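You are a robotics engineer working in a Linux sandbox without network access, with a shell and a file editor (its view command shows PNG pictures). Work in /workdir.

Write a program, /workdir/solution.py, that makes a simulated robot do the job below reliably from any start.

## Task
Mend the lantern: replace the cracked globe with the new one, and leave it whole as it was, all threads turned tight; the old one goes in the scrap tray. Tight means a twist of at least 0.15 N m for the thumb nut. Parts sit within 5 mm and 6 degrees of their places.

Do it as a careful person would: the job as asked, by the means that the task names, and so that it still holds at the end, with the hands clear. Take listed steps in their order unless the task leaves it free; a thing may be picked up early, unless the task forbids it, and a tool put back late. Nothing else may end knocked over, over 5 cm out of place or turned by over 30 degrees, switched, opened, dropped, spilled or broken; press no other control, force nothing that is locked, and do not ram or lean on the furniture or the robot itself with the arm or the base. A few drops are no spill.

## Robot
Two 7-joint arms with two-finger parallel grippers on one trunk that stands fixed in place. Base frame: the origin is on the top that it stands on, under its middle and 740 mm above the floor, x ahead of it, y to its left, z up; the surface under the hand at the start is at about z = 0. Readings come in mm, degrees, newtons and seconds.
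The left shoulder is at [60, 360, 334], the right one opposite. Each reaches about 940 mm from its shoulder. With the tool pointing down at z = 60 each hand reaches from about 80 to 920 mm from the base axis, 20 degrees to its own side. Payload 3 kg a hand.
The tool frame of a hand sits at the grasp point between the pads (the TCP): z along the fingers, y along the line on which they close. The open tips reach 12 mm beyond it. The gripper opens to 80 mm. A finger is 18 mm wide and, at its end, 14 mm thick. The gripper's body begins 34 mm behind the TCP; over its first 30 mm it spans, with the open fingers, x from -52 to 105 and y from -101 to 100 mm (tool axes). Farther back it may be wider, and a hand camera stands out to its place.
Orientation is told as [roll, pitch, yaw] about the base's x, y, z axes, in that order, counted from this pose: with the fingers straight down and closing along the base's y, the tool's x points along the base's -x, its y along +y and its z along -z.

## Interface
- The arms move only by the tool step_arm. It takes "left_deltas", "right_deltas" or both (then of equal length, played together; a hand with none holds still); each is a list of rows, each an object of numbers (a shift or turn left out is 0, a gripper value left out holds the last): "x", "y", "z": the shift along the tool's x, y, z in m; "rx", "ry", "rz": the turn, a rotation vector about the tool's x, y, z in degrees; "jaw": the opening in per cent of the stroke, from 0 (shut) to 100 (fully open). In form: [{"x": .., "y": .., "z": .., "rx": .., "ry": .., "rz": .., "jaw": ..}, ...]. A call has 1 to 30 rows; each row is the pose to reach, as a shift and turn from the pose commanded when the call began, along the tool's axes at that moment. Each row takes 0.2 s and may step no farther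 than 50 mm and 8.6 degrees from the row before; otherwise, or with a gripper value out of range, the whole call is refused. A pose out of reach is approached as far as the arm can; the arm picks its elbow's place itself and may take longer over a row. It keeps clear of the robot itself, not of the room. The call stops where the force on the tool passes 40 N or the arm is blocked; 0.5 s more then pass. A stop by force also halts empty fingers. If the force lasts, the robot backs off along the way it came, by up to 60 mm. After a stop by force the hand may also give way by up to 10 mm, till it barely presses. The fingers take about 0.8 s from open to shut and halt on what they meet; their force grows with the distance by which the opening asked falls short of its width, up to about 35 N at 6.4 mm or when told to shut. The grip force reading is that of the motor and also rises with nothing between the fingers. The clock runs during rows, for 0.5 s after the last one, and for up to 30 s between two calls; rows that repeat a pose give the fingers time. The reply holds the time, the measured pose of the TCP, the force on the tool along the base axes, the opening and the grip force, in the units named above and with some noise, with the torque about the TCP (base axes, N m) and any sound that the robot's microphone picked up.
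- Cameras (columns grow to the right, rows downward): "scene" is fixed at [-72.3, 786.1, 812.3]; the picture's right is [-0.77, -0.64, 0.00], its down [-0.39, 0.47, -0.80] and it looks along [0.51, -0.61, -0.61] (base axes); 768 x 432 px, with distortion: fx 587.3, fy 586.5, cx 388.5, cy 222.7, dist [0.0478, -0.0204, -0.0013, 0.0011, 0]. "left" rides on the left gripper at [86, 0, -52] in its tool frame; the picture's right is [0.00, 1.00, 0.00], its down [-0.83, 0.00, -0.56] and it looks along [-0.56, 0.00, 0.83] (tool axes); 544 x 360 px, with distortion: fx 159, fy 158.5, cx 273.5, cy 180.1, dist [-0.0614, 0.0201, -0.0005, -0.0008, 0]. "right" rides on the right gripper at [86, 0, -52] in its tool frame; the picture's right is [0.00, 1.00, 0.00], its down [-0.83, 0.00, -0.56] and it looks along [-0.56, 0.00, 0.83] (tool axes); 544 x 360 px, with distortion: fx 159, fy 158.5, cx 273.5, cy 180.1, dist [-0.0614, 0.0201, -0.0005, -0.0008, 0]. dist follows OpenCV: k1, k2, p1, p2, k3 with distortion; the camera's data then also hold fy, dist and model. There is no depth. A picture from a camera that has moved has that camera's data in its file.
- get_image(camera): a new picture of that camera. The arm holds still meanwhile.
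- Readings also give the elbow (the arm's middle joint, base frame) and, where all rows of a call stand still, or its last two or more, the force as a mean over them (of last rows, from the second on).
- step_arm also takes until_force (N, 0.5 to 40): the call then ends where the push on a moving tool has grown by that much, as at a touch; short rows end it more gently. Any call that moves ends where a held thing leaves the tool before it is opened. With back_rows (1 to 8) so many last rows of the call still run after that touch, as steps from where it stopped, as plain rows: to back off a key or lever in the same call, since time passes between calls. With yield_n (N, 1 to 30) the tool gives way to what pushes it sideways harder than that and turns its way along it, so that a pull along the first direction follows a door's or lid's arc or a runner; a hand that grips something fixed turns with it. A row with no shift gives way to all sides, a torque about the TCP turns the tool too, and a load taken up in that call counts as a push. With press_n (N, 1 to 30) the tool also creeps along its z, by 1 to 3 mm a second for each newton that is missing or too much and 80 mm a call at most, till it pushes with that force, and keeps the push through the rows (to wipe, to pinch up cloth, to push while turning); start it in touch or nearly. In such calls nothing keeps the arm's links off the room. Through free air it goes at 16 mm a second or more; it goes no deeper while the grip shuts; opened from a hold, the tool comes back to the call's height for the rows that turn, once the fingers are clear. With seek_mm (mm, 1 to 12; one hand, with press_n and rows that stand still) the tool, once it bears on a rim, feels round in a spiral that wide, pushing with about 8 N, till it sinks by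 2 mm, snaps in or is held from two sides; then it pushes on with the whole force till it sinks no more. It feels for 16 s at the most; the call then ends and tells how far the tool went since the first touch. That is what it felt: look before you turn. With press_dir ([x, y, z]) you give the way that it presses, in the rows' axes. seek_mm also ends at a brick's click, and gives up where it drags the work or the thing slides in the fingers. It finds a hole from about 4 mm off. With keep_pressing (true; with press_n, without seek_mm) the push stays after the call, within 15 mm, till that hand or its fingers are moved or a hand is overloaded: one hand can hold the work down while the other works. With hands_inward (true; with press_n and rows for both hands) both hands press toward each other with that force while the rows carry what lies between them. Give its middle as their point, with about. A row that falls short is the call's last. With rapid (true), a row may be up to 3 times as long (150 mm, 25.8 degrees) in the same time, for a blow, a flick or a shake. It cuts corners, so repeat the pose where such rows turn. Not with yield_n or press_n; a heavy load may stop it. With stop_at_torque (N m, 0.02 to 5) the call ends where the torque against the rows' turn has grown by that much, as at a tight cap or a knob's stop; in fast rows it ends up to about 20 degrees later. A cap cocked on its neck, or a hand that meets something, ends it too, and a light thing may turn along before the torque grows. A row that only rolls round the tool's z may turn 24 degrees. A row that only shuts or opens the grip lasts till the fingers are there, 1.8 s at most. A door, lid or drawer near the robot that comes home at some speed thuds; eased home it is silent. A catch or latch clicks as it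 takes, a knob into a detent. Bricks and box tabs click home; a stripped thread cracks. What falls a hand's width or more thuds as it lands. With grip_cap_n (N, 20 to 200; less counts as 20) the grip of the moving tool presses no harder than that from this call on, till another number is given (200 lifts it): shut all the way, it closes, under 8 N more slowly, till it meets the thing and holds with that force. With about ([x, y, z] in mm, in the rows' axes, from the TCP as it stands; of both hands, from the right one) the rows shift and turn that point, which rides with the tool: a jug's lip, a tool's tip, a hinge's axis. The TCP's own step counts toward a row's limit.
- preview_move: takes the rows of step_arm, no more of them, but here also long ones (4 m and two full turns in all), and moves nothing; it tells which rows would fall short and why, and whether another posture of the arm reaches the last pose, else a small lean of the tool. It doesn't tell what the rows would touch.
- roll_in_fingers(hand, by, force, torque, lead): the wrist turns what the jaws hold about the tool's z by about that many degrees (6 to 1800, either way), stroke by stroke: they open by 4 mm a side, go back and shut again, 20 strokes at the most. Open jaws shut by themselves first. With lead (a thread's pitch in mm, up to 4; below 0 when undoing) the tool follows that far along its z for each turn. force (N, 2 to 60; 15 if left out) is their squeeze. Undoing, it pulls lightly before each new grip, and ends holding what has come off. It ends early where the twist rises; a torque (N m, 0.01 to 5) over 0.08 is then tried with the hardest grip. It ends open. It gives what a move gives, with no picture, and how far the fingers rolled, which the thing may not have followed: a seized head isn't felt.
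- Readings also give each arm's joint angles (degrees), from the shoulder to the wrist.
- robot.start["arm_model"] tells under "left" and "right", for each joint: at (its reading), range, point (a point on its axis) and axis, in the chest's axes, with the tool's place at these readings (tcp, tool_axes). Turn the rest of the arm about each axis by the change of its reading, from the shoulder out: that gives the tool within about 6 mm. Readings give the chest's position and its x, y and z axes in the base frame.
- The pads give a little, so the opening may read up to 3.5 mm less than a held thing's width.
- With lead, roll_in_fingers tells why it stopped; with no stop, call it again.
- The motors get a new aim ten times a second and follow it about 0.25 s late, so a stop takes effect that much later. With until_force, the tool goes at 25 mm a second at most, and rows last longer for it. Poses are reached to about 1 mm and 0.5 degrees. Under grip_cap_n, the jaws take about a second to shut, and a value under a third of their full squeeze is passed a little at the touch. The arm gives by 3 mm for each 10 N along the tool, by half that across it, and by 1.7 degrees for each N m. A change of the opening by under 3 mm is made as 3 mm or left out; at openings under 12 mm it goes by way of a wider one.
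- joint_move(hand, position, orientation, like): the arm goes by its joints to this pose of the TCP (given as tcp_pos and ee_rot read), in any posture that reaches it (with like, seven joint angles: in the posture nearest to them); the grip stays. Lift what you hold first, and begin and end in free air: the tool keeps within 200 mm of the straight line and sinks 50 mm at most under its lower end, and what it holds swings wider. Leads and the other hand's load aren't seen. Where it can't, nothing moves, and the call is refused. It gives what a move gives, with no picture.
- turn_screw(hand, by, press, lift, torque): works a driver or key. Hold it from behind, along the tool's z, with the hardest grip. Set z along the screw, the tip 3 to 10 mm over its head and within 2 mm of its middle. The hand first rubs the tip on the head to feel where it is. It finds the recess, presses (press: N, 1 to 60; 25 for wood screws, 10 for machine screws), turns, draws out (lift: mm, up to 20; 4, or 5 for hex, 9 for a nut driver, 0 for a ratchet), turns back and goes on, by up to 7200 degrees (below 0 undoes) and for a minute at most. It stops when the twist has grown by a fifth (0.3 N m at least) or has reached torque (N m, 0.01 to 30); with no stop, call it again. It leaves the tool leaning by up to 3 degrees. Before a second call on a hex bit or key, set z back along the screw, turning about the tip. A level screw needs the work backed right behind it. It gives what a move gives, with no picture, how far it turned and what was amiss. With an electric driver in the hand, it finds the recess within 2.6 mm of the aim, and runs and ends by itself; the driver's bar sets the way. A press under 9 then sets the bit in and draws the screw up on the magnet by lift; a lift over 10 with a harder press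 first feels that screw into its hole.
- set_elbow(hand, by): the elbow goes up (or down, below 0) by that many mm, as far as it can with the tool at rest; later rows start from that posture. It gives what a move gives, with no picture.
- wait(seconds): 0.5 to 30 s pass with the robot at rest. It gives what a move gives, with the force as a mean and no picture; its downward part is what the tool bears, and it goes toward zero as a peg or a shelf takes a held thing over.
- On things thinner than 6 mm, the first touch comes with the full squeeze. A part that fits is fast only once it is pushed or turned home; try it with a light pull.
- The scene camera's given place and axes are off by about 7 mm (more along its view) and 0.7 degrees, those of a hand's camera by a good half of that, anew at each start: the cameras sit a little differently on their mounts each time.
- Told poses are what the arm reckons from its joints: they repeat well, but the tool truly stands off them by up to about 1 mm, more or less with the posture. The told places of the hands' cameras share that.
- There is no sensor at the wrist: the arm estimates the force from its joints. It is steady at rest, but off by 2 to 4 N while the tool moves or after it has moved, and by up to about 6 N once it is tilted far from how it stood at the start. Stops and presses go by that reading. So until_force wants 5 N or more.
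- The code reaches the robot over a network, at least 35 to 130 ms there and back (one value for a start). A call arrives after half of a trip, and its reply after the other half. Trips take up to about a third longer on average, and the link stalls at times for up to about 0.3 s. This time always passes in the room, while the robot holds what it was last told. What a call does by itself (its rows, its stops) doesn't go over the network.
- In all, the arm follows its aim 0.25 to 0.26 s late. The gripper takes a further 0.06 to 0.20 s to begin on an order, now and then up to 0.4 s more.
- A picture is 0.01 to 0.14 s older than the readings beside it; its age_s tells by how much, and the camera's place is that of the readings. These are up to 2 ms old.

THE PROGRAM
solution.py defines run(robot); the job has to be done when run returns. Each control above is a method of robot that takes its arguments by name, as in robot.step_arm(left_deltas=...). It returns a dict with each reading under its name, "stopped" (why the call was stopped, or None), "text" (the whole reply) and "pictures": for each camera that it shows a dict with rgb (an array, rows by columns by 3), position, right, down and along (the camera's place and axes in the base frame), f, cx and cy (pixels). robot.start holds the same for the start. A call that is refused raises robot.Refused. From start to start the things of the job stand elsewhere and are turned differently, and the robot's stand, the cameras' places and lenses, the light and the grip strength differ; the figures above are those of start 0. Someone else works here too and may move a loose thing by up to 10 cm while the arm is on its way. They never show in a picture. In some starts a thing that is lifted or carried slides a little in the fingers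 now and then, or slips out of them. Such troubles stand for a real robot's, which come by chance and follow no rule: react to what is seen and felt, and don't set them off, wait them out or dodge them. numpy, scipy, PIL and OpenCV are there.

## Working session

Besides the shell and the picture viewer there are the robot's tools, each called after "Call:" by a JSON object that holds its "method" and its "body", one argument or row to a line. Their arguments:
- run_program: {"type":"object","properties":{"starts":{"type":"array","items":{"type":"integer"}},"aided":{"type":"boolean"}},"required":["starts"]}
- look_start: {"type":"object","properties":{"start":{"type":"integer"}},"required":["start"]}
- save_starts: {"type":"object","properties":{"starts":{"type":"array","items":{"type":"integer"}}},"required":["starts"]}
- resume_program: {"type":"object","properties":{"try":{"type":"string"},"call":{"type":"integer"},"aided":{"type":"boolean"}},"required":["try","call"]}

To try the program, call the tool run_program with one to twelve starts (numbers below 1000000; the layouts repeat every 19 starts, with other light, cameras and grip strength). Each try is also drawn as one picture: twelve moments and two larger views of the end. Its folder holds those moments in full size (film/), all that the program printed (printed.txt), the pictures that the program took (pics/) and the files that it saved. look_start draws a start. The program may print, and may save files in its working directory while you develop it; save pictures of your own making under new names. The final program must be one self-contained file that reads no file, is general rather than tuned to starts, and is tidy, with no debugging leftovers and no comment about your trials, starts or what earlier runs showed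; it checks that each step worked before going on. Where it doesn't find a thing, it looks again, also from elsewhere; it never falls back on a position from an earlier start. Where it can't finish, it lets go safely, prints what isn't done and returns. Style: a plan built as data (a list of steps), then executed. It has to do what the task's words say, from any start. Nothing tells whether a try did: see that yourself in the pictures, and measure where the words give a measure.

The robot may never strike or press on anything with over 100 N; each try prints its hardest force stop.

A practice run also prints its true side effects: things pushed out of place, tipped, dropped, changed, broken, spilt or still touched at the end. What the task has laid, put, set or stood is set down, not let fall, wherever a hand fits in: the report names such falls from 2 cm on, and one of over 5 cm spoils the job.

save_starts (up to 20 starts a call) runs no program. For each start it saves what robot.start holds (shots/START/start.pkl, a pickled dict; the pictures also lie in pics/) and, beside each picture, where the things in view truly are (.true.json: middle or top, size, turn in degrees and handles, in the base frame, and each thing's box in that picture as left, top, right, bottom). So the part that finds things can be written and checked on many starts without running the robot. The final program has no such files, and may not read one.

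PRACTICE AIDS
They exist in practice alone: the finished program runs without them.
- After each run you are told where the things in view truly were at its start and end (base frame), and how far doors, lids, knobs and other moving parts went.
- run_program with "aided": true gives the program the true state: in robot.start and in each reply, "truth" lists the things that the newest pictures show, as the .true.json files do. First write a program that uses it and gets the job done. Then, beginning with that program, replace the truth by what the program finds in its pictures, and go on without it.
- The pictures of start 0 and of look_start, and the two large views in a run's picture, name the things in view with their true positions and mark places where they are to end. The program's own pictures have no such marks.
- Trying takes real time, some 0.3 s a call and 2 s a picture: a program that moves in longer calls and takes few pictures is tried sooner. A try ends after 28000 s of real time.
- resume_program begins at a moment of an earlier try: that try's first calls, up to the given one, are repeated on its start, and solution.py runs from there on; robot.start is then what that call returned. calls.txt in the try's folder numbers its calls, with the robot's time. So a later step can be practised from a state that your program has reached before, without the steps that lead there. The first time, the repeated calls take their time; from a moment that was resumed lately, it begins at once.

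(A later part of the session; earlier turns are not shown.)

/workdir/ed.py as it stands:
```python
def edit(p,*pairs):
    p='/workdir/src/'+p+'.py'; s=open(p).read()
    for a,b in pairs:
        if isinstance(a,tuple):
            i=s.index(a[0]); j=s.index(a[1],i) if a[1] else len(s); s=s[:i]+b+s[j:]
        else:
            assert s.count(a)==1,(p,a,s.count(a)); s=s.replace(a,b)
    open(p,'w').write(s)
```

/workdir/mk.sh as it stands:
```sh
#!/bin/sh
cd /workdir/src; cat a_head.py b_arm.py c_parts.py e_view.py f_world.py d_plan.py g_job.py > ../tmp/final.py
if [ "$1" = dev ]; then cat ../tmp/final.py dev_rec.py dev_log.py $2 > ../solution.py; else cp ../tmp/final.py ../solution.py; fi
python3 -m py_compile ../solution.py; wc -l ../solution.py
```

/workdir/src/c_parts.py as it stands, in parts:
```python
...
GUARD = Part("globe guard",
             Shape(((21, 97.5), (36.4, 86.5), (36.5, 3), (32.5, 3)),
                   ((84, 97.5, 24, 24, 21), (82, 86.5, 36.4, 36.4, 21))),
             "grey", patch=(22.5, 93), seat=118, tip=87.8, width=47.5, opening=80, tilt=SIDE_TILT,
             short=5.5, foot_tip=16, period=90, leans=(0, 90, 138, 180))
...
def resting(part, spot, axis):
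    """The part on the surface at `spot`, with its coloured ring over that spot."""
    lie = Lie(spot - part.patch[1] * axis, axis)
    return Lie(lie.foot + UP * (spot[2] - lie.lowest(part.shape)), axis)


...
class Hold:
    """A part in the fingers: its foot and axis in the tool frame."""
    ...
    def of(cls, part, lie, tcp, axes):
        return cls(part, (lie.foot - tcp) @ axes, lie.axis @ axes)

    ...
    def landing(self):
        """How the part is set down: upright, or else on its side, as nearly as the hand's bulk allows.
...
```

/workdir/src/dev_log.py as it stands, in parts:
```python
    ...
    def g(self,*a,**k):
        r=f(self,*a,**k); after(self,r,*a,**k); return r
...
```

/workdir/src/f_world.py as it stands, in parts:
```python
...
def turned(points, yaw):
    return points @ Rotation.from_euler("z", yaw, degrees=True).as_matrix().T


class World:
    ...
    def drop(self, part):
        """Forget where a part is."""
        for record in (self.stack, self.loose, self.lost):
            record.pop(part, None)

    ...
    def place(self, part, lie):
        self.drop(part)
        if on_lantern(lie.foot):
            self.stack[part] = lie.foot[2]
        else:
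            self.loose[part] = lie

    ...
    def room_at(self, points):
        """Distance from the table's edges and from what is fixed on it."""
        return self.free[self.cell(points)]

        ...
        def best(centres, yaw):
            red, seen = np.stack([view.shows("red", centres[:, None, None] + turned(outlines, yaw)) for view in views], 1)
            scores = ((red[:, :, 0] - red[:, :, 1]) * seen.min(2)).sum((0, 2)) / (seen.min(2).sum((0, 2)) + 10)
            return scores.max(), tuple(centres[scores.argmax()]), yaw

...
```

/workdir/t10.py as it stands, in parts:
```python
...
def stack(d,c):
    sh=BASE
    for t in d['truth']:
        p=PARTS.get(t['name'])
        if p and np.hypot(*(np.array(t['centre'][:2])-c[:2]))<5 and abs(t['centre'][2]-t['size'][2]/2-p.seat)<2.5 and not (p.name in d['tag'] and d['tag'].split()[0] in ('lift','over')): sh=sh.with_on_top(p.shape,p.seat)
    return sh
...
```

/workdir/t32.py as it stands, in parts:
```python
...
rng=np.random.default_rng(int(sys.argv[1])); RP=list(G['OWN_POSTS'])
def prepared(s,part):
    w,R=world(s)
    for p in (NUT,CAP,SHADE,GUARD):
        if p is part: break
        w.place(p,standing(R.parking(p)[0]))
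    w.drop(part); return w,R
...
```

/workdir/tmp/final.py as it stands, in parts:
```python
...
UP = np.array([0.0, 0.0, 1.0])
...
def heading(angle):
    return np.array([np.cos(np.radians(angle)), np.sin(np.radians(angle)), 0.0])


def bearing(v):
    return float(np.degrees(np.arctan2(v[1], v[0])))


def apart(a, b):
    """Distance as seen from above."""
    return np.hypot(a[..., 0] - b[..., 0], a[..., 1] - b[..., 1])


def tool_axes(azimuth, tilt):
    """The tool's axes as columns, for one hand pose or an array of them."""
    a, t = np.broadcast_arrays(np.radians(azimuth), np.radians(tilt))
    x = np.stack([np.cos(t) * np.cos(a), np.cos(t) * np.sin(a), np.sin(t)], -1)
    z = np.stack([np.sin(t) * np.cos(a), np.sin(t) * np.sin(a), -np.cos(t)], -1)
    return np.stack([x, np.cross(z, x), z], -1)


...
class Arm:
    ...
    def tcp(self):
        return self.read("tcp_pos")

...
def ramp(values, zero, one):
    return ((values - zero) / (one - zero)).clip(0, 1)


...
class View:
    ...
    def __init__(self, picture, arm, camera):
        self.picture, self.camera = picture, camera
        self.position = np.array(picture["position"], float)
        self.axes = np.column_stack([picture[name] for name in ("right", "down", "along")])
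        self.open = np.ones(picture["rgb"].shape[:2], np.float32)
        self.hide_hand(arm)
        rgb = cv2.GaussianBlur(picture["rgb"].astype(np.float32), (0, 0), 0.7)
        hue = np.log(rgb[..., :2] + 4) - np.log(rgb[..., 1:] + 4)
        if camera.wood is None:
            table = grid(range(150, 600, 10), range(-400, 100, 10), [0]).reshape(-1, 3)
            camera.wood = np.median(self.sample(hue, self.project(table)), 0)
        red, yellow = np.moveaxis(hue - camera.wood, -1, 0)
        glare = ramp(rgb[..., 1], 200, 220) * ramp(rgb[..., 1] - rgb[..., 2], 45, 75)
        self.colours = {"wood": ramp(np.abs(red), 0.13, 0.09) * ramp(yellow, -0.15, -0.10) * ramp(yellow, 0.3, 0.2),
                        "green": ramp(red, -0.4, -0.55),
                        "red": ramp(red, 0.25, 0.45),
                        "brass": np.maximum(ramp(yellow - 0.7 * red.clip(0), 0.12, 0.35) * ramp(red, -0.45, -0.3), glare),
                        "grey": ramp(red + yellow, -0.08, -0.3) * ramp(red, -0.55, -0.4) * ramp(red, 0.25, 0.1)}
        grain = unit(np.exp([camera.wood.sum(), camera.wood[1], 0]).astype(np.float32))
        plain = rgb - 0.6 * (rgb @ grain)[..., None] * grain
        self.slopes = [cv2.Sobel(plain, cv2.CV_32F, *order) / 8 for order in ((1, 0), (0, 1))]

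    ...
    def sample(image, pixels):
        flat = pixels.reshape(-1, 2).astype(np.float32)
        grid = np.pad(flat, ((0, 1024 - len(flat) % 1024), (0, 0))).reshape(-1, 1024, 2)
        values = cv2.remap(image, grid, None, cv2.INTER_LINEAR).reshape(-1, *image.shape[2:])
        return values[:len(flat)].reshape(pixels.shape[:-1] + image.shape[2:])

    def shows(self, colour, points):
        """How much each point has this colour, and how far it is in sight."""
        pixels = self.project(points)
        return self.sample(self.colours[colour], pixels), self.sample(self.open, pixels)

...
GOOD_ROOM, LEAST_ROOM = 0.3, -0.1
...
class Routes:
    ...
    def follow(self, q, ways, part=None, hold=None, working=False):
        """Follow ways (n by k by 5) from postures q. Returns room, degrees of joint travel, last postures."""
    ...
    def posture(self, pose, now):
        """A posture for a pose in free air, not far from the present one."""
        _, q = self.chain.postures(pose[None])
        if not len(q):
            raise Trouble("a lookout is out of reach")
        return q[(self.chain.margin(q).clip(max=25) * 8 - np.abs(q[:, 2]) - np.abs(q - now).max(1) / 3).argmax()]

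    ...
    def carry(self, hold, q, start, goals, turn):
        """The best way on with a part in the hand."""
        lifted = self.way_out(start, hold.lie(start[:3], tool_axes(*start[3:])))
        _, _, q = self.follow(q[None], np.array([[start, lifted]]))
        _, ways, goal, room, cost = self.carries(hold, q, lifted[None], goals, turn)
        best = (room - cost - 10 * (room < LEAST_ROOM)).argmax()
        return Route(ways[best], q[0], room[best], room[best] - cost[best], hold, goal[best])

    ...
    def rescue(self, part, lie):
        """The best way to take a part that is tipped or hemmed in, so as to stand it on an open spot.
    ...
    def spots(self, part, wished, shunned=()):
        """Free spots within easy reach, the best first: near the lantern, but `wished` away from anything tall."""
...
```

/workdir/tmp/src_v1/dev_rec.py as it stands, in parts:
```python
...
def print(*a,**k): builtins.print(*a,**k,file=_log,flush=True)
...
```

```bash
cd /workdir; cat > t58.py <<'E'
from t32 import *
def settle(part,lie,spot):
    l=lie.lean
    ax=UP if l<35 else -UP if l>155 else -tool_axes(bearing(lie.axis)+180,138)[:,2] if l>120 else heading(bearing(lie.axis))
    return resting(part,spot,ax)
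for n in range(int(sys.argv[2])):
    s=rng.integers(19); part=GUARD; w,R=prepared(s,part)
    spot=R.spots(part,200)[0]+heading(rng.uniform(0,360))*rng.uniform(0,60)
    lie=resting(part,spot,-tool_axes(rng.uniform(0,360),138)[:,2]); c=spot
    out=[f'{s} lean {lie.lean:.0f} az {bearing(lie.axis):.0f} at {c[:2].astype(int)} d {apart(c,w.lantern):.0f} free {w.room_at(c):.0f}']; t0=time.time()
    for k in range(6):
        w.place(part,lie)
        if lie.lean<10: out.append('OK'); break
        r=R.rescue(part,lie)
        if r.room<LEAST_ROOM: out.append('STUCK'); break
        q=R.follow(r.posture[None],r.way[None,:3],part)[2][0]; w.drop(part)
        c3=R.carry(r.hold,q,r.way[2],[r.goal],None); g=r.way[2]; d=c3.way[4]
        true=Hold.of(part,lie,g[:3],tool_axes(*g[3:])); tcp=(g[:3]-lie.foot); h=tcp@lie.axis; rad=np.linalg.norm(tcp-h*lie.axis)
        l2=true.lie(d[:3],tool_axes(*d[3:])); lie=settle(part,l2,r.goal)
        out.append(f'{r.room:.1f}/{c3.room:.1f} t{g[4]:.0f}>{d[4]:.0f} lev {r.hold.level:.0f} h{h:.0f} r{rad:.0f} l{r.hold.landing[0]:.0f}>{l2.lean:.0f}')
    print(*out,f'{time.time()-t0:.0f}s',sep=' | ',flush=True)
E
timeout 500 python3 t58.py 1 8; tail -1 tmp/t21.out
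```

```text
8 lean 138 az 162 at [383 -47] d 268 free 294 | 1.0/1.0 t-10>38 lev 128 h2 r4 l30>90 | 0.9/0.9 t-10>79 lev 80 h99 r6 l1>1 | OK | 57s
9 lean 138 az 118 at [ 480 -126] d 313 free 265 | 1.0/1.0 t10>-38 lev -128 h2 r4 l30>90 | 1.0/1.0 t40>-49 lev -50 h102 r3 l1>1 | OK | 45s
4 lean 138 az 91 at [348 304] d 224 free 180 | 0.7/0.7 t10>-38 lev -128 h2 r4 l30>90 | 0.2/0.2 t-10>-10 lev -100 h5 r6 l30>90 | -0.1/-0.1 t-10>79 lev 80 h99 r6 l1>1 | OK | 30s
7 lean 138 az 104 at [ 550 -299] d 523 free 170 | 0.0/0.0 t10>-38 lev -128 h2 r4 l30>90 | 1.0/1.0 t-10>79 lev 80 h99 r6 l1>1 | OK | 23s
2 lean 138 az -35 at [ 422 -182] d 416 free 282 | 1.0/1.0 t65>-50 lev -73 h90 r14 l23>23 | OK | 32s
5 lean 138 az 90 at [294 -89] d 210 free 214 | 0.7/0.7 t30>-18 lev -108 h4 r5 l30>90 | 1.0/1.0 t40>-49 lev -50 h102 r3 l1>1 | OK | 28s
1 lean 138 az 166 at [ 486 -149] d 376 free 260 | 1.0/1.0 t30>-18 lev -108 h4 r6 l30>90 | 1.0/1.0 t40>-49 lev -50 h102 r3 l1>1 | OK | 39s
5 lean 138 az -80 at [ 284 -137] d 258 free 194 | -0.0/1.0 t30>-18 lev -108 h4 r6 l30>90 | 0.8/0.8 t40>-49 lev -50 h102 r3 l1>1 | OK | 37s
18 [329 107] 1.0 1.0 1.00 | 0.87 | 1.00 | 1.00 | 0.53 | 1.00 | 1.00 | 1.00 | 1.00 | 1.00 27s
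```

```bash
cd /workdir; ./mk.sh; awk 'length>120{print FILENAME": "FNR": "length": "$0}' src/[a-g]_*.py
```

```text
1561 ../solution.py
src/d_plan.py: 207: 122:             to_tall, to_low = (np.minimum(to_tall, gaps), to_low) if post[3] > 45 else (to_tall, np.minimum(to_low, gaps))
src/e_view.py: 35: 122:                         "brass": np.maximum(ramp(yellow - 0.7 * red.clip(0), 0.12, 0.35) * ramp(red, -0.45, -0.3), glare),
src/f_world.py: 207: 122:             red, seen = np.stack([view.shows("red", centres[:, None, None] + turned(outlines, yaw)) for view in views], 1)
src/f_world.py: 213: 124:         score, centre, yaw = max((best(spot + offsets, yaw) for spot in spots for yaw in range(0, 180, 6)), default=[0] * 3)
```

```bash
cd /workdir; python3 - <<'E'
from ed import edit
edit('d_plan',
 ("""            to_tall, to_low = (np.minimum(to_tall, gaps), to_low) if post[3] > 45 else (to_tall, np.minimum(to_low, gaps))
""","""            if post[3] > 45:
                to_tall = np.minimum(to_tall, gaps)
            else:
                to_low = np.minimum(to_low, gaps)
"""))
edit('e_view',
 ("""        self.colours = {"wood": ramp(np.abs(red), 0.13, 0.09) * ramp(yellow, -0.15, -0.10) * ramp(yellow, 0.3, 0.2),
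""","""        brass = ramp(yellow - 0.7 * red.clip(0), 0.12, 0.35) * ramp(red, -0.45, -0.3)
        self.colours = {"wood": ramp(np.abs(red), 0.13, 0.09) * ramp(yellow, -0.15, -0.10) * ramp(yellow, 0.3, 0.2),
"""),
 ("""np.maximum(ramp(yellow - 0.7 * red.clip(0), 0.12, 0.35) * ramp(red, -0.45, -0.3), glare),""","np.maximum(brass, glare),"),
 ("""        grid = np.pad(flat, ((0, 1024 - len(flat) % 1024), (0, 0))).reshape(-1, 1024, 2)
        values = cv2.remap(image, grid, None""","""        block = np.pad(flat, ((0, 1024 - len(flat) % 1024), (0, 0))).reshape(-1, 1024, 2)
        values = cv2.remap(image, block, None"""))
edit('f_world',
 ("""            red, seen = np.stack([view.shows("red", centres[:, None, None] + turned(outlines, yaw)) for view in views], 1)
""","""            points = centres[:, None, None] + turned(outlines, yaw)
            red, seen = np.stack([view.shows("red", points) for view in views], 1)
"""),
 ("""        score, centre, yaw = max((best(spot + offsets, yaw) for spot in spots for yaw in range(0, 180, 6)), default=[0] * 3)
""","""        found = [best(spot + offsets, yaw) for spot in spots for yaw in range(0, 180, 6)]
        score, centre, yaw = max(found, default=(0, None, None))
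"""))
E
./mk.sh dev; awk 'length>120{print FILENAME": "FNR": "length": "$0}' src/[a-g]_*.py
```

```text
1640 ../solution.py
```

Call:
{"method": "run_program", "body": {
  "starts": [300,301,302,303,304,305,306,307,308,309,310,311],
  "aided": true
}}

```text
start 300: the program ran to its end; ended at 874 s after 339 calls; force stops 0; side effects: none; picture: runs/024_start300/film.png
truly, at the start (base frame, mm): gas lantern base middle [231.0, 177.0, 129.0], turned -174.0 degrees; new globe middle [358.0, 4.0, 41.0], turned 37.0 degrees; globe guard middle [231.0, 177.0, 167.0], turned -174.0 degrees; lantern shade middle [231.0, 177.0, 220.0], turned -174.0 degrees; vent cap middle [231.0, 177.0, 240.0], turned -174.0 degrees; thumb nut middle [231.0, 177.0, 255.0], turned -174.0 degrees; cracked globe middle [231.0, 177.0, 159.0], turned -174.0 degrees; scrap top [386.0, -185.0, 4.0], turned -117.0 degrees; leaflet middle [615.0, 417.0, 133.0], turned -90.0 degrees
truly, at the end (base frame, mm): gas lantern base middle [232.0, 177.0, 129.0], turned -174.0 degrees; new globe middle [232.0, 177.0, 159.0], turned 37.0 degrees; globe guard middle [231.0, 176.0, 167.0], turned 180.0 degrees; lantern shade middle [232.0, 176.0, 219.0], turned -168.0 degrees; vent cap middle [231.0, 176.0, 240.0], turned -175.0 degrees; thumb nut middle [232.0, 177.0, 255.0], turned -149.0 degrees; cracked globe middle [386.0, -183.0, 45.0], turned -175.0 degrees; scrap top [386.0, -185.0, 4.0], turned -117.0 degrees
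1 troubles 1 slips ['The lantern is mended.']

start 301: the program ran to its end; ended at 866 s after 359 calls; force stops 0; side effects: none; picture: runs/024_start301/film.png
truly, at the start (base frame, mm): gas lantern base middle [493.0, 17.0, 129.0], turned -173.0 degrees; new globe middle [282.0, 74.0, 41.0], turned -107.0 degrees; globe guard middle [493.0, 17.0, 167.0], turned -173.0 degrees; lantern shade middle [493.0, 17.0, 220.0], turned -173.0 degrees; vent cap middle [493.0, 17.0, 240.0], turned -173.0 degrees; thumb nut middle [493.0, 17.0, 255.0], turned -173.0 degrees; cracked globe middle [493.0, 17.0, 159.0], turned -173.0 degrees; scrap top [272.0, -155.0, 4.0], turned -96.0 degrees; leaflet middle [580.0, 362.0, 133.0], turned -77.0 degrees
truly, at the end (base frame, mm): gas lantern base middle [494.0, 17.0, 129.0], turned -173.0 degrees; new globe middle [494.0, 17.0, 159.0], turned -107.0 degrees; globe guard middle [495.0, 17.0, 167.0], turned -173.0 degrees; lantern shade middle [494.0, 18.0, 219.0], turned -173.0 degrees; vent cap middle [494.0, 17.0, 240.0], turned -174.0 degrees; thumb nut middle [494.0, 17.0, 255.0], turned -141.0 degrees; cracked globe middle [276.0, -153.0, 45.0], turned 97.0 degrees; scrap top [272.0, -155.0, 4.0], turned -96.0 degrees
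1 troubles 1 slips ['The lantern is mended.']

start 302: the program ran to its end; ended at 785 s after 313 calls; force stops 0; side effects: none; picture: runs/024_start302/film.png
truly, at the start (base frame, mm): gas lantern base middle [206.0, 127.0, 129.0], turned -67.0 degrees; new globe middle [365.0, 150.0, 41.0], turned 117.0 degrees; globe guard middle [206.0, 127.0, 167.0], turned -67.0 degrees; lantern shade middle [206.0, 127.0, 220.0], turned -67.0 degrees; vent cap middle [206.0, 127.0, 240.0], turned -67.0 degrees; thumb nut middle [206.0, 127.0, 255.0], turned -67.0 degrees; cracked globe middle [206.0, 127.0, 159.0], turned -67.0 degrees; scrap top [236.0, -120.0, 4.0], turned -120.0 degrees; leaflet middle [559.0, 375.0, 133.0], turned -86.0 degrees
truly, at the end (base frame, mm): gas lantern base middle [206.0, 127.0, 129.0], turned -67.0 degrees; new globe middle [205.0, 126.0, 159.0], turned 177.0 degrees; globe guard middle [202.0, 126.0, 167.0], turned -58.0 degrees; lantern shade middle [205.0, 126.0, 220.0], turned -68.0 degrees; vent cap middle [205.0, 126.0, 240.0], turned -60.0 degrees; thumb nut middle [206.0, 127.0, 256.0], turned -41.0 degrees; cracked globe middle [240.0, -120.0, 45.0], turned -67.0 degrees; scrap top [236.0, -120.0, 4.0], turned -120.0 degrees
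0 troubles 0 slips ['The lantern is mended.']

start 303: the program ran to its end; ended at 836 s after 348 calls; force stops 0; side effects: none; picture: runs/024_start303/film.png
truly, at the start (base frame, mm): gas lantern base middle [330.0, 107.0, 129.0], turned -103.0 degrees; new globe middle [350.0, -44.0, 41.0], turned -66.0 degrees; globe guard middle [330.0, 107.0, 167.0], turned -103.0 degrees; lantern shade middle [330.0, 107.0, 220.0], turned -103.0 degrees; vent cap middle [330.0, 107.0, 240.0], turned -103.0 degrees; thumb nut middle [330.0, 107.0, 255.0], turned -103.0 degrees; cracked globe middle [330.0, 107.0, 159.0], turned -103.0 degrees; leaflet middle [604.0, 459.0, 133.0], turned -88.0 degrees
truly, at the end (base frame, mm): gas lantern base middle [330.0, 107.0, 129.0], turned -103.0 degrees; new globe middle [330.0, 107.0, 159.0], turned -66.0 degrees; globe guard middle [331.0, 107.0, 167.0], turned -99.0 degrees; lantern shade middle [330.0, 107.0, 219.0], turned -98.0 degrees; vent cap middle [330.0, 107.0, 240.0], turned -103.0 degrees; thumb nut middle [330.0, 107.0, 255.0], turned -83.0 degrees; cracked globe middle [204.0, -103.0, 45.0], turned -73.0 degrees
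0 troubles 0 slips ['The lantern is mended.']

start 304: the program ran to its end; ended at 1412 s after 566 calls; force stops 0; side effects: none; picture: runs/024_start304/film.png
truly, at the start (base frame, mm): gas lantern base middle [409.0, 201.0, 129.0], turned -41.0 degrees; new globe middle [306.0, 54.0, 41.0], turned 50.0 degrees; globe guard middle [409.0, 201.0, 167.0], turned -41.0 degrees; lantern shade middle [409.0, 201.0, 220.0], turned -41.0 degrees; vent cap middle [409.0, 201.0, 240.0], turned -41.0 degrees; thumb nut middle [409.0, 201.0, 255.0], turned -41.0 degrees; cracked globe middle [409.0, 201.0, 159.0], turned -41.0 degrees; scrap top [384.0, -145.0, 4.0], turned -70.0 degrees
truly, at the end (base frame, mm): gas lantern base middle [397.0, 205.0, 129.0], turned 9.0 degrees; new globe middle [398.0, 205.0, 159.0], turned -11.0 degrees; globe guard middle [397.0, 207.0, 167.0], turned 1.0 degrees; lantern shade middle [398.0, 205.0, 219.0], turned -5.0 degrees; vent cap middle [398.0, 205.0, 240.0], turned 8.0 degrees; thumb nut middle [397.0, 205.0, 255.0], turned 67.0 degrees; cracked globe middle [387.0, -145.0, 45.0], turned 30.0 degrees; scrap top [384.0, -145.0, 4.0], turned -70.0 degrees
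5 troubles 4 slips ['The lantern is mended.']

start 305: the program ran to its end; ended at 816 s after 307 calls; force stops 0; side effects: none; picture: runs/024_start305/film.png
truly, at the start (base frame, mm): gas lantern base middle [367.0, 207.0, 129.0], turned -105.0 degrees; new globe middle [338.0, 56.0, 41.0], turned -70.0 degrees; globe guard middle [367.0, 207.0, 167.0], turned -105.0 degrees; lantern shade middle [367.0, 207.0, 220.0], turned -105.0 degrees; vent cap middle [367.0, 207.0, 240.0], turned -105.0 degrees; thumb nut middle [367.0, 207.0, 255.0], turned -105.0 degrees; cracked globe middle [367.0, 207.0, 159.0], turned -105.0 degrees; scrap top [332.0, -159.0, 4.0], turned -93.0 degrees; leaflet middle [590.0, 479.0, 133.0], turned -80.0 degrees
truly, at the end (base frame, mm): gas lantern base middle [366.0, 207.0, 129.0], turned -105.0 degrees; new globe middle [367.0, 206.0, 159.0], turned -100.0 degrees; globe guard middle [366.0, 206.0, 167.0], turned -104.0 degrees; lantern shade middle [366.0, 207.0, 219.0], turned -98.0 degrees; vent cap middle [366.0, 206.0, 240.0], turned -103.0 degrees; thumb nut middle [366.0, 207.0, 255.0], turned -161.0 degrees; cracked globe middle [336.0, -159.0, 45.0], turned 165.0 degrees; scrap top [332.0, -159.0, 4.0], turned -93.0 degrees
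0 troubles 0 slips ['The lantern is mended.']

start 306: the program ran to its end; ended at 854 s after 333 calls; force stops 0; side effects: none; picture: runs/024_start306/film.png
truly, at the start (base frame, mm): gas lantern base middle [295.0, 214.0, 129.0], turned -104.0 degrees; new globe middle [428.0, 65.0, 41.0], turned 44.0 degrees; globe guard middle [295.0, 214.0, 167.0], turned -104.0 degrees; lantern shade middle [295.0, 214.0, 220.0], turned -104.0 degrees; vent cap middle [295.0, 214.0, 240.0], turned -104.0 degrees; thumb nut middle [295.0, 214.0, 255.0], turned -104.0 degrees; cracked globe middle [295.0, 214.0, 159.0], turned -104.0 degrees; scrap top [220.0, -78.0, 4.0], turned -102.0 degrees
truly, at the end (base frame, mm): gas lantern base middle [295.0, 213.0, 129.0], turned -104.0 degrees; new globe middle [296.0, 214.0, 159.0], turned -17.0 degrees; globe guard middle [296.0, 212.0, 167.0], turned -105.0 degrees; lantern shade middle [295.0, 213.0, 219.0], turned -104.0 degrees; vent cap middle [295.0, 213.0, 240.0], turned -103.0 degrees; thumb nut middle [295.0, 213.0, 255.0], turned 175.0 degrees; cracked globe middle [223.0, -80.0, 45.0], turned -44.0 degrees; scrap top [220.0, -78.0, 4.0], turned -102.0 degrees
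1 troubles 0 slips ['The lantern is mended.']

start 307: the program ran to its end; ended at 850 s after 339 calls; force stops 0; side effects: none; picture: runs/024_start307/film.png
truly, at the start (base frame, mm): gas lantern base middle [372.0, 127.0, 129.0], turned -133.0 degrees; new globe middle [416.0, -21.0, 41.0], turned 158.0 degrees; globe guard middle [372.0, 127.0, 167.0], turned -133.0 degrees; lantern shade middle [372.0, 127.0, 220.0], turned -133.0 degrees; vent cap middle [372.0, 127.0, 240.0], turned -133.0 degrees; thumb nut middle [372.0, 127.0, 255.0], turned -133.0 degrees; cracked globe middle [372.0, 127.0, 159.0], turned -133.0 degrees; scrap top [433.0, -263.0, 4.0], turned -92.0 degrees
truly, at the end (base frame, mm): gas lantern base middle [372.0, 127.0, 129.0], turned -133.0 degrees; new globe middle [371.0, 127.0, 159.0], turned 157.0 degrees; globe guard middle [370.0, 126.0, 167.0], turned -133.0 degrees; lantern shade middle [371.0, 127.0, 219.0], turned -144.0 degrees; vent cap middle [371.0, 127.0, 240.0], turned -130.0 degrees; thumb nut middle [372.0, 127.0, 255.0], turned -77.0 degrees; cracked globe middle [434.0, -264.0, 45.0], turned -102.0 degrees; scrap top [433.0, -263.0, 4.0], turned -92.0 degrees
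1 troubles 0 slips ['The lantern is mended.']

start 308: the program ran to its end; ended at 815 s after 336 calls; force stops 0; side effects: none; picture: runs/024_start308/film.png
truly, at the start (base frame, mm): gas lantern base middle [410.0, 90.0, 129.0], turned -98.0 degrees; new globe middle [320.0, -60.0, 41.0], turned 0.0 degrees; globe guard middle [410.0, 90.0, 167.0], turned -98.0 degrees; lantern shade middle [410.0, 90.0, 220.0], turned -98.0 degrees; vent cap middle [410.0, 90.0, 240.0], turned -98.0 degrees; thumb nut middle [410.0, 90.0, 255.0], turned -98.0 degrees; cracked globe middle [410.0, 90.0, 159.0], turned -98.0 degrees; scrap top [513.0, -257.0, 4.0], turned -123.0 degrees; leaflet middle [649.0, 380.0, 133.0], turned -88.0 degrees; scrap tray middle [513.0, -257.0, 15.0], turned -123.0 degrees
truly, at the end (base frame, mm): gas lantern base middle [410.0, 90.0, 129.0], turned -98.0 degrees; new globe middle [410.0, 91.0, 159.0], turned -30.0 degrees; globe guard middle [411.0, 92.0, 167.0], turned -97.0 degrees; lantern shade middle [411.0, 90.0, 219.0], turned -97.0 degrees; vent cap middle [411.0, 90.0, 240.0], turned -97.0 degrees; thumb nut middle [410.0, 90.0, 255.0], turned -83.0 degrees; cracked globe middle [512.0, -256.0, 45.0], turned -158.0 degrees; scrap top [513.0, -257.0, 4.0], turned -123.0 degrees
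0 troubles 0 slips ['The lantern is mended.']

start 309: the program ran to its end; ended at 919 s after 358 calls; force stops 0; side effects: none; picture: runs/024_start309/film.png
truly, at the start (base frame, mm): gas lantern base middle [373.0, 105.0, 129.0], turned -114.0 degrees; new globe middle [526.0, -30.0, 41.0], turned -21.0 degrees; globe guard middle [373.0, 105.0, 167.0], turned -114.0 degrees; lantern shade middle [373.0, 105.0, 220.0], turned -114.0 degrees; vent cap middle [373.0, 105.0, 240.0], turned -114.0 degrees; thumb nut middle [373.0, 105.0, 255.0], turned -114.0 degrees; cracked globe middle [373.0, 105.0, 159.0], turned -114.0 degrees; scrap top [404.0, -252.0, 4.0], turned -119.0 degrees; leaflet middle [627.0, 330.0, 133.0], turned -99.0 degrees
truly, at the end (base frame, mm): gas lantern base middle [373.0, 105.0, 129.0], turned -114.0 degrees; new globe middle [373.0, 104.0, 159.0], turned -21.0 degrees; globe guard middle [374.0, 106.0, 167.0], turned -122.0 degrees; lantern shade middle [373.0, 105.0, 219.0], turned -113.0 degrees; vent cap middle [373.0, 106.0, 240.0], turned -113.0 degrees; thumb nut middle [373.0, 105.0, 255.0], turned -106.0 degrees; cracked globe middle [404.0, -250.0, 45.0], turned -83.0 degrees; scrap top [404.0, -252.0, 4.0], turned -119.0 degrees
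2 troubles 0 slips ['The lantern is mended.']

start 310: the program ran to its end; ended at 811 s after 328 calls; force stops 0; side effects: none; picture: runs/024_start310/film.png
truly, at the start (base frame, mm): gas lantern base middle [381.0, 106.0, 129.0], turned -109.0 degrees; new globe middle [271.0, -54.0, 41.0], turned 30.0 degrees; globe guard middle [381.0, 106.0, 167.0], turned -109.0 degrees; lantern shade middle [381.0, 106.0, 220.0], turned -109.0 degrees; vent cap middle [381.0, 106.0, 240.0], turned -109.0 degrees; thumb nut middle [381.0, 106.0, 255.0], turned -109.0 degrees; cracked globe middle [381.0, 106.0, 159.0], turned -109.0 degrees; scrap top [375.0, -220.0, 4.0], turned -119.0 degrees; leaflet middle [606.0, 392.0, 133.0], turned -93.0 degrees
truly, at the end (base frame, mm): gas lantern base middle [381.0, 106.0, 129.0], turned -115.0 degrees; new globe middle [382.0, 107.0, 159.0], turned -5.0 degrees; globe guard middle [381.0, 110.0, 167.0], turned -126.0 degrees; lantern shade middle [382.0, 107.0, 220.0], turned -114.0 degrees; vent cap middle [382.0, 107.0, 240.0], turned -122.0 degrees; thumb nut middle [381.0, 106.0, 255.0], turned -134.0 degrees; cracked globe middle [376.0, -219.0, 45.0], turned -113.0 degrees; scrap top [375.0, -220.0, 4.0], turned -119.0 degrees
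0 troubles 0 slips ['The lantern is mended.']

start 311: the program ran to its end; ended at 811 s after 314 calls; force stops 0; side effects: none; picture: runs/024_start311/film.png
truly, at the start (base frame, mm): gas lantern base middle [339.0, 178.0, 129.0], turned -66.0 degrees; new globe middle [259.0, -35.0, 41.0], turned 108.0 degrees; globe guard middle [339.0, 178.0, 167.0], turned -66.0 degrees; lantern shade middle [339.0, 178.0, 220.0], turned -66.0 degrees; vent cap middle [339.0, 178.0, 240.0], turned -66.0 degrees; thumb nut middle [339.0, 178.0, 255.0], turned -66.0 degrees; cracked globe middle [339.0, 178.0, 159.0], turned -66.0 degrees; scrap top [462.0, -149.0, 4.0], turned -91.0 degrees; scrap tray middle [462.0, -149.0, 15.0], turned -91.0 degrees; leaflet middle [571.0, 314.0, 133.0], turned -86.0 degrees
truly, at the end (base frame, mm): gas lantern base middle [339.0, 177.0, 129.0], turned -66.0 degrees; new globe middle [338.0, 177.0, 159.0], turned 18.0 degrees; globe guard middle [338.0, 176.0, 167.0], turned -66.0 degrees; lantern shade middle [339.0, 177.0, 219.0], turned -66.0 degrees; vent cap middle [339.0, 177.0, 240.0], turned -66.0 degrees; thumb nut middle [339.0, 177.0, 255.0], turned -37.0 degrees; cracked globe middle [464.0, -150.0, 45.0], turned -126.0 degrees; scrap top [462.0, -149.0, 4.0], turned -91.0 degrees
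0 troubles 0 slips ['The lantern is mended.']
```

```bash
cd /workdir; for s in 302 310; do echo == $s; sed -n '/put the globe guard back/,$p' runs/024_start$s/log.txt | cut -c1-230; done
```

```text
== 302
put the globe guard back
   [176] reach [521.6 -26.3 101.1 105.   65. ] room 1.00 q [ 12.   0.  -0. 120.  66.  81.  61.]
   [180|49] lie globe guard near [520.1 -21. ] c=[519.9 -21.   48.8] lean 0 az 0 score 0.75 true c=[520.0, -20.0, 49.0] tilt 0 yaw -127.0
   [182|50] lie globe guard near [519.9 -21. ] c=[520.1 -21.1  48.8] lean 0 az 0 score 0.71 true c=[520.0, -20.0, 49.0] tilt 0 yaw -127.0
   [185] carry to [205.6 125.2 118. ] room 1.00 az 105->165 tilt 65->65 level 65
   [187|51] hold off [ 5.3 -1.4  0.5] tilt 0
   [194] down [205.6 125.2 118. ] True high 0.1 F [-2.7 -1.6  1. ]
   [197|52] rod globe guard [205.6 125.3] h 119.0 score 0.65 true c=[202.0, 126.0, 167.0] tilt 0 yaw -58.0
put the shade back
   [200] reach [ 423.8 -110.5   25.5  240.     0. ] room 0.93 q [ 34. -21.   0. 131.   0.  70. -26.]
   [204|55] lie lantern shade near [ 423.8 -110.5] c=[ 423.9 -110.2   12. ] lean 0 az 0 score 0.70 true c=[423.0, -109.0, 12.0] tilt 0 yaw -97.0
   [206|56] lie lantern shade near [ 423.9 -110.2] c=[ 423.6 -110.1   12.1] lean 0 az 0 score 0.70 true c=[423.0, -109.0, 12.0] tilt 0 yaw -97.0
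   [212] carry to [205.6 125.3 208. ] room 0.98 az -120->-90 tilt 0->0 level 0
   [220] down [205.6 125.3 208. ] True high 0.2 F [-0.7  1.4  1.1]
   [223|58] rod lantern shade [205.6 125. ] h 208.0 score 0.70 true c=[205.0, 126.0, 220.0] tilt 1 yaw -67.0
put the vent cap back
   [226] reach [420.9   9.3  14.5 315.    0. ] room 1.00 q [ 46.  -8.  -0. 117.  -0.  70. -89.]
   [230|61] lie vent cap near [420.9   9.3] c=[420.9   9.1   8.5] lean 0 az 0 score 0.68 true c=[421.0, 10.0, 9.0] tilt 0 yaw -96.0
   [232|62] lie vent cap near [420.9   9.1] c=[420.6   9.5   8.5] lean 0 az 0 score 0.66 true c=[421.0, 10.0, 9.0] tilt 0 yaw -96.0
   [238] carry to [205.6 125.  231.5] room 1.00 az -45->-15 tilt -0->0 level 0
   [246] down [205.6 125.  231.5] True high 0.4 F [0.8 2.5 2. ]
   [249|64] rod vent cap [205.5 125.1] h 231.4 score 0.52 true c=[206.0, 126.0, 240.0] tilt 1 yaw -60.0
set the thumb nut on its thread
   [252] reach [340.4  -1.6  14.5 345.    0. ] room 1.00 q [  52.  -18.    0.  128.    0.   70. -113.]
   [256|67] lie thumb nut near [340.4  -1.6] c=[340.3  -1.6   7. ] lean 0 az 0 score 0.57 true c=[340.0, 0.0, 7.0] tilt 0 yaw -92.0
   [258|68] lie thumb nut near [340.3  -1.6] c=[340.1  -1.6   7. ] lean 0 az 0 score 0.56 true c=[340.0, 0.0, 7.0] tilt 0 yaw -92.0
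   [264] carry to [205.5 125.1 254.3] room 1.00 az -15->15 tilt 0->0 level 0
   [273] down [205.5 125.1 254.3] True high 0.5 F [-1.5  2.7  0.5]
   [276|70] rod thumb nut [205.6 125.2] h 254.1 score 0.60 true c=[206.0, 127.0, 261.0] tilt 0 yaw -60.0
turn the thumb nut tight
   [279] reach [205.6 125.2 268.8 345.    0. ] room 1.00 q [ 73.  -9.   0. 119.   0.  70. -92.]
   [283|73] rod thumb nut [205.5 125.3] h 254.3 score 0.57 true c=[206.0, 127.0, 261.0] tilt 0 yaw -60.0
   [285|74] rod thumb nut [205.5 125.2] h 254.3 score 0.60 true c=[206.0, 127.0, 261.0] tilt 0 yaw -60.0
      [291] t=670.7 roll_in_fingers p=[205.5, 126.7, 265.5] F=[-0.5, 0.8, 0.8] M=[-0.06, 0.06, -0.22] w=37.6 ['fingers rolled: 1090.0', 'strokes: 7']
      [292] t=731.6 roll_in_fingers p=[205.7, 126.6, 262.2] F=[-0.1, 1.1, 0.6] M=[-0.09, 0.04, -0.12] w=36.8 ['fingers rolled: 900.0', 'strokes: 6']
      [293] t=755.5 roll_in_fingers p=[205.7, 126.9, 261.2] F=[0.9, 0.6, 1.3] M=[-0.28, 0.16, -0.12] w=37.8 ['fingers rolled: 135.0', 'strokes: 3', 'stopped: the twist at the wrist rose to the torque asked for']
   [302|77] rod thumb nut [205.5 125.3] h 248.3 score 0.60 true c=[206.0, 127.0, 256.0] tilt 0 yaw -41.0
look the work over
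The lantern is mended.
clock 784.4 cpu 53
== 310
put the globe guard back
   [172] reach [ 562.  -205.6  101.   105.    65. ] room 1.00 q [ -9.   7.  -1. 110.  56.  98.  54.]
   [176|49] lie globe guard near [ 560.5 -200.3] c=[ 560.3 -200.1   48.8] lean 0 az 0 score 0.72 true c=[559.0, -200.0, 49.0] tilt 0 yaw -140.0
   [178|50] lie globe guard near [ 560.3 -200.1] c=[ 560.7 -200.    48.8] lean 0 az 0 score 0.72 true c=[559.0, -200.0, 49.0] tilt 0 yaw -140.0
   [184] carry to [382.1 106.2 118. ] room 1.00 az 105->135 tilt 65->65 level 65
   [186|51] hold off [ 2.1 -2.9  1.4] tilt 2
   [193] down [382.1 106.2 118. ] True high 1.8 F [-0.5 -0.2 -0.5]
   [196|52] rod globe guard [381.9 106.4] h 118.7 score 0.62 true c=[380.0, 109.0, 167.0] tilt 0 yaw -121.0
put the shade back
   [199] reach [606.2 -69.5  25.5 300.    0. ] room 1.00 q [ 28.  10.   0.  95.  -0.  75. -92.]
   [203|55] lie lantern shade near [606.2 -69.5] c=[605.8 -69.6  12. ] lean 0 az 0 score 0.76 true c=[605.0, -70.0, 12.0] tilt 0 yaw -139.0
   [205|56] lie lantern shade near [605.8 -69.6] c=[606.  -69.9  12.1] lean 0 az 0 score 0.75 true c=[605.0, -70.0, 12.0] tilt 0 yaw -139.0
   [211] carry to [381.9 106.4 208. ] room 1.00 az -60->-30 tilt -0->0 level 0
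   [217] down [381.9 106.4 208. ] True high 0.3 F [-3.5 -1.8  1. ]
   [220|58] rod lantern shade [382.1 106.4] h 208.0 score 0.71 true c=[381.0, 106.0, 220.0] tilt 1 yaw -108.0
put the vent cap back
   [223] reach [ 495.6 -123.8   14.5  270.     0. ] room 1.00 q [ 29. -11.  -1. 121.  -0.  70. -61.]
   [227|61] lie vent cap near [ 495.6 -123.8] c=[ 495.7 -123.7    8.5] lean 0 az 0 score 0.64 true c=[495.0, -124.0, 9.0] tilt 0 yaw -140.0
   [229|62] lie vent cap near [ 495.7 -123.7] c=[ 495.5 -123.6    8.5] lean 0 az 0 score 0.64 true c=[495.0, -124.0, 9.0] tilt 0 yaw -140.0
   [235] carry to [382.1 106.4 231.5] room 1.00 az -90->-60 tilt -0->0 level 0
   [244] down [382.1 106.4 231.5] True high 0.5 F [-3.9 -1.3  1.9]
   [247|64] rod vent cap [382.3 106.4] h 231.4 score 0.56 true c=[381.0, 106.0, 240.0] tilt 1 yaw -110.0
set the thumb nut on its thread
   [250] reach [481.8 -49.9  14.5 330.    0. ] room 1.00 q [  35.   -7.    1.  116.    0.   70. -114.]
   [254|67] lie thumb nut near [481.8 -49.9] c=[482.3 -50.1   7. ] lean 0 az 0 score 0.58 true c=[481.0, -50.0, 7.0] tilt 0 yaw -126.0
   [256|68] lie thumb nut near [482.3 -50.1] c=[481.7 -50.1   7. ] lean 0 az 0 score 0.55 true c=[481.0, -50.0, 7.0] tilt 0 yaw -126.0
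   [262] carry to [382.3 106.4 254.3] room 1.00 az -30->0 tilt -0->0 level 0
   [271] down [382.3 106.4 254.3] False high 2.6 F [-0.2 -0.1  2.2]
   [280] down [383.2 107.3 254.3] False high 2.9 F [-1.2 -0.7  2.2]
   [288] down [381.5 105.6 254.3] True high 0.2 F [-1.1  0.5  1.5]
   [291|72] rod thumb nut [382.3 106.5] h 254.3 score 0.58 true c=[381.0, 106.0, 261.0] tilt 0 yaw -97.0
turn the thumb nut tight
   [294] reach [382.3 106.5 268.8 330.    0. ] room 1.00 q [ 55.   1.   0. 107.  -0.  72. -95.]
   [298|75] rod thumb nut [382.3 106.4] h 254.2 score 0.62 true c=[381.0, 106.0, 261.0] tilt 0 yaw -97.0
   [300|76] rod thumb nut [382.2 106.4] h 254.4 score 0.56 true c=[381.0, 106.0, 261.0] tilt 0 yaw -97.0
      [306] t=684.4 roll_in_fingers p=[380.9, 105.6, 264.9] F=[-0.5, -0.1, 0.0] M=[-0.16, -0.09, -0.19] w=38.0 ['fingers rolled: 1090.0', 'strokes: 7']
      [307] t=744.9 roll_in_fingers p=[381.2, 105.7, 261.6] F=[-2.3, 0.0, 0.0] M=[-0.21, -0.2, 0.05] w=38.0 ['fingers rolled: 900.0', 'strokes: 6']
      [308] t=779.7 roll_in_fingers p=[380.9, 106.6, 260.9] F=[-1.5, 0.5, 0.5] M=[-0.46, -0.16, -0.16] w=38.0 ['fingers rolled: 224.0', 'strokes: 4', 'stopped: the twist at the wrist rose to the torque asked for']
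   [317|79] rod thumb nut [382.4 106.7] h 248.2 score 0.61 true c=[381.0, 106.0, 255.0] tilt 0 yaw -134.0
look the work over
The lantern is mended.
clock 810.7 cpu 48
```

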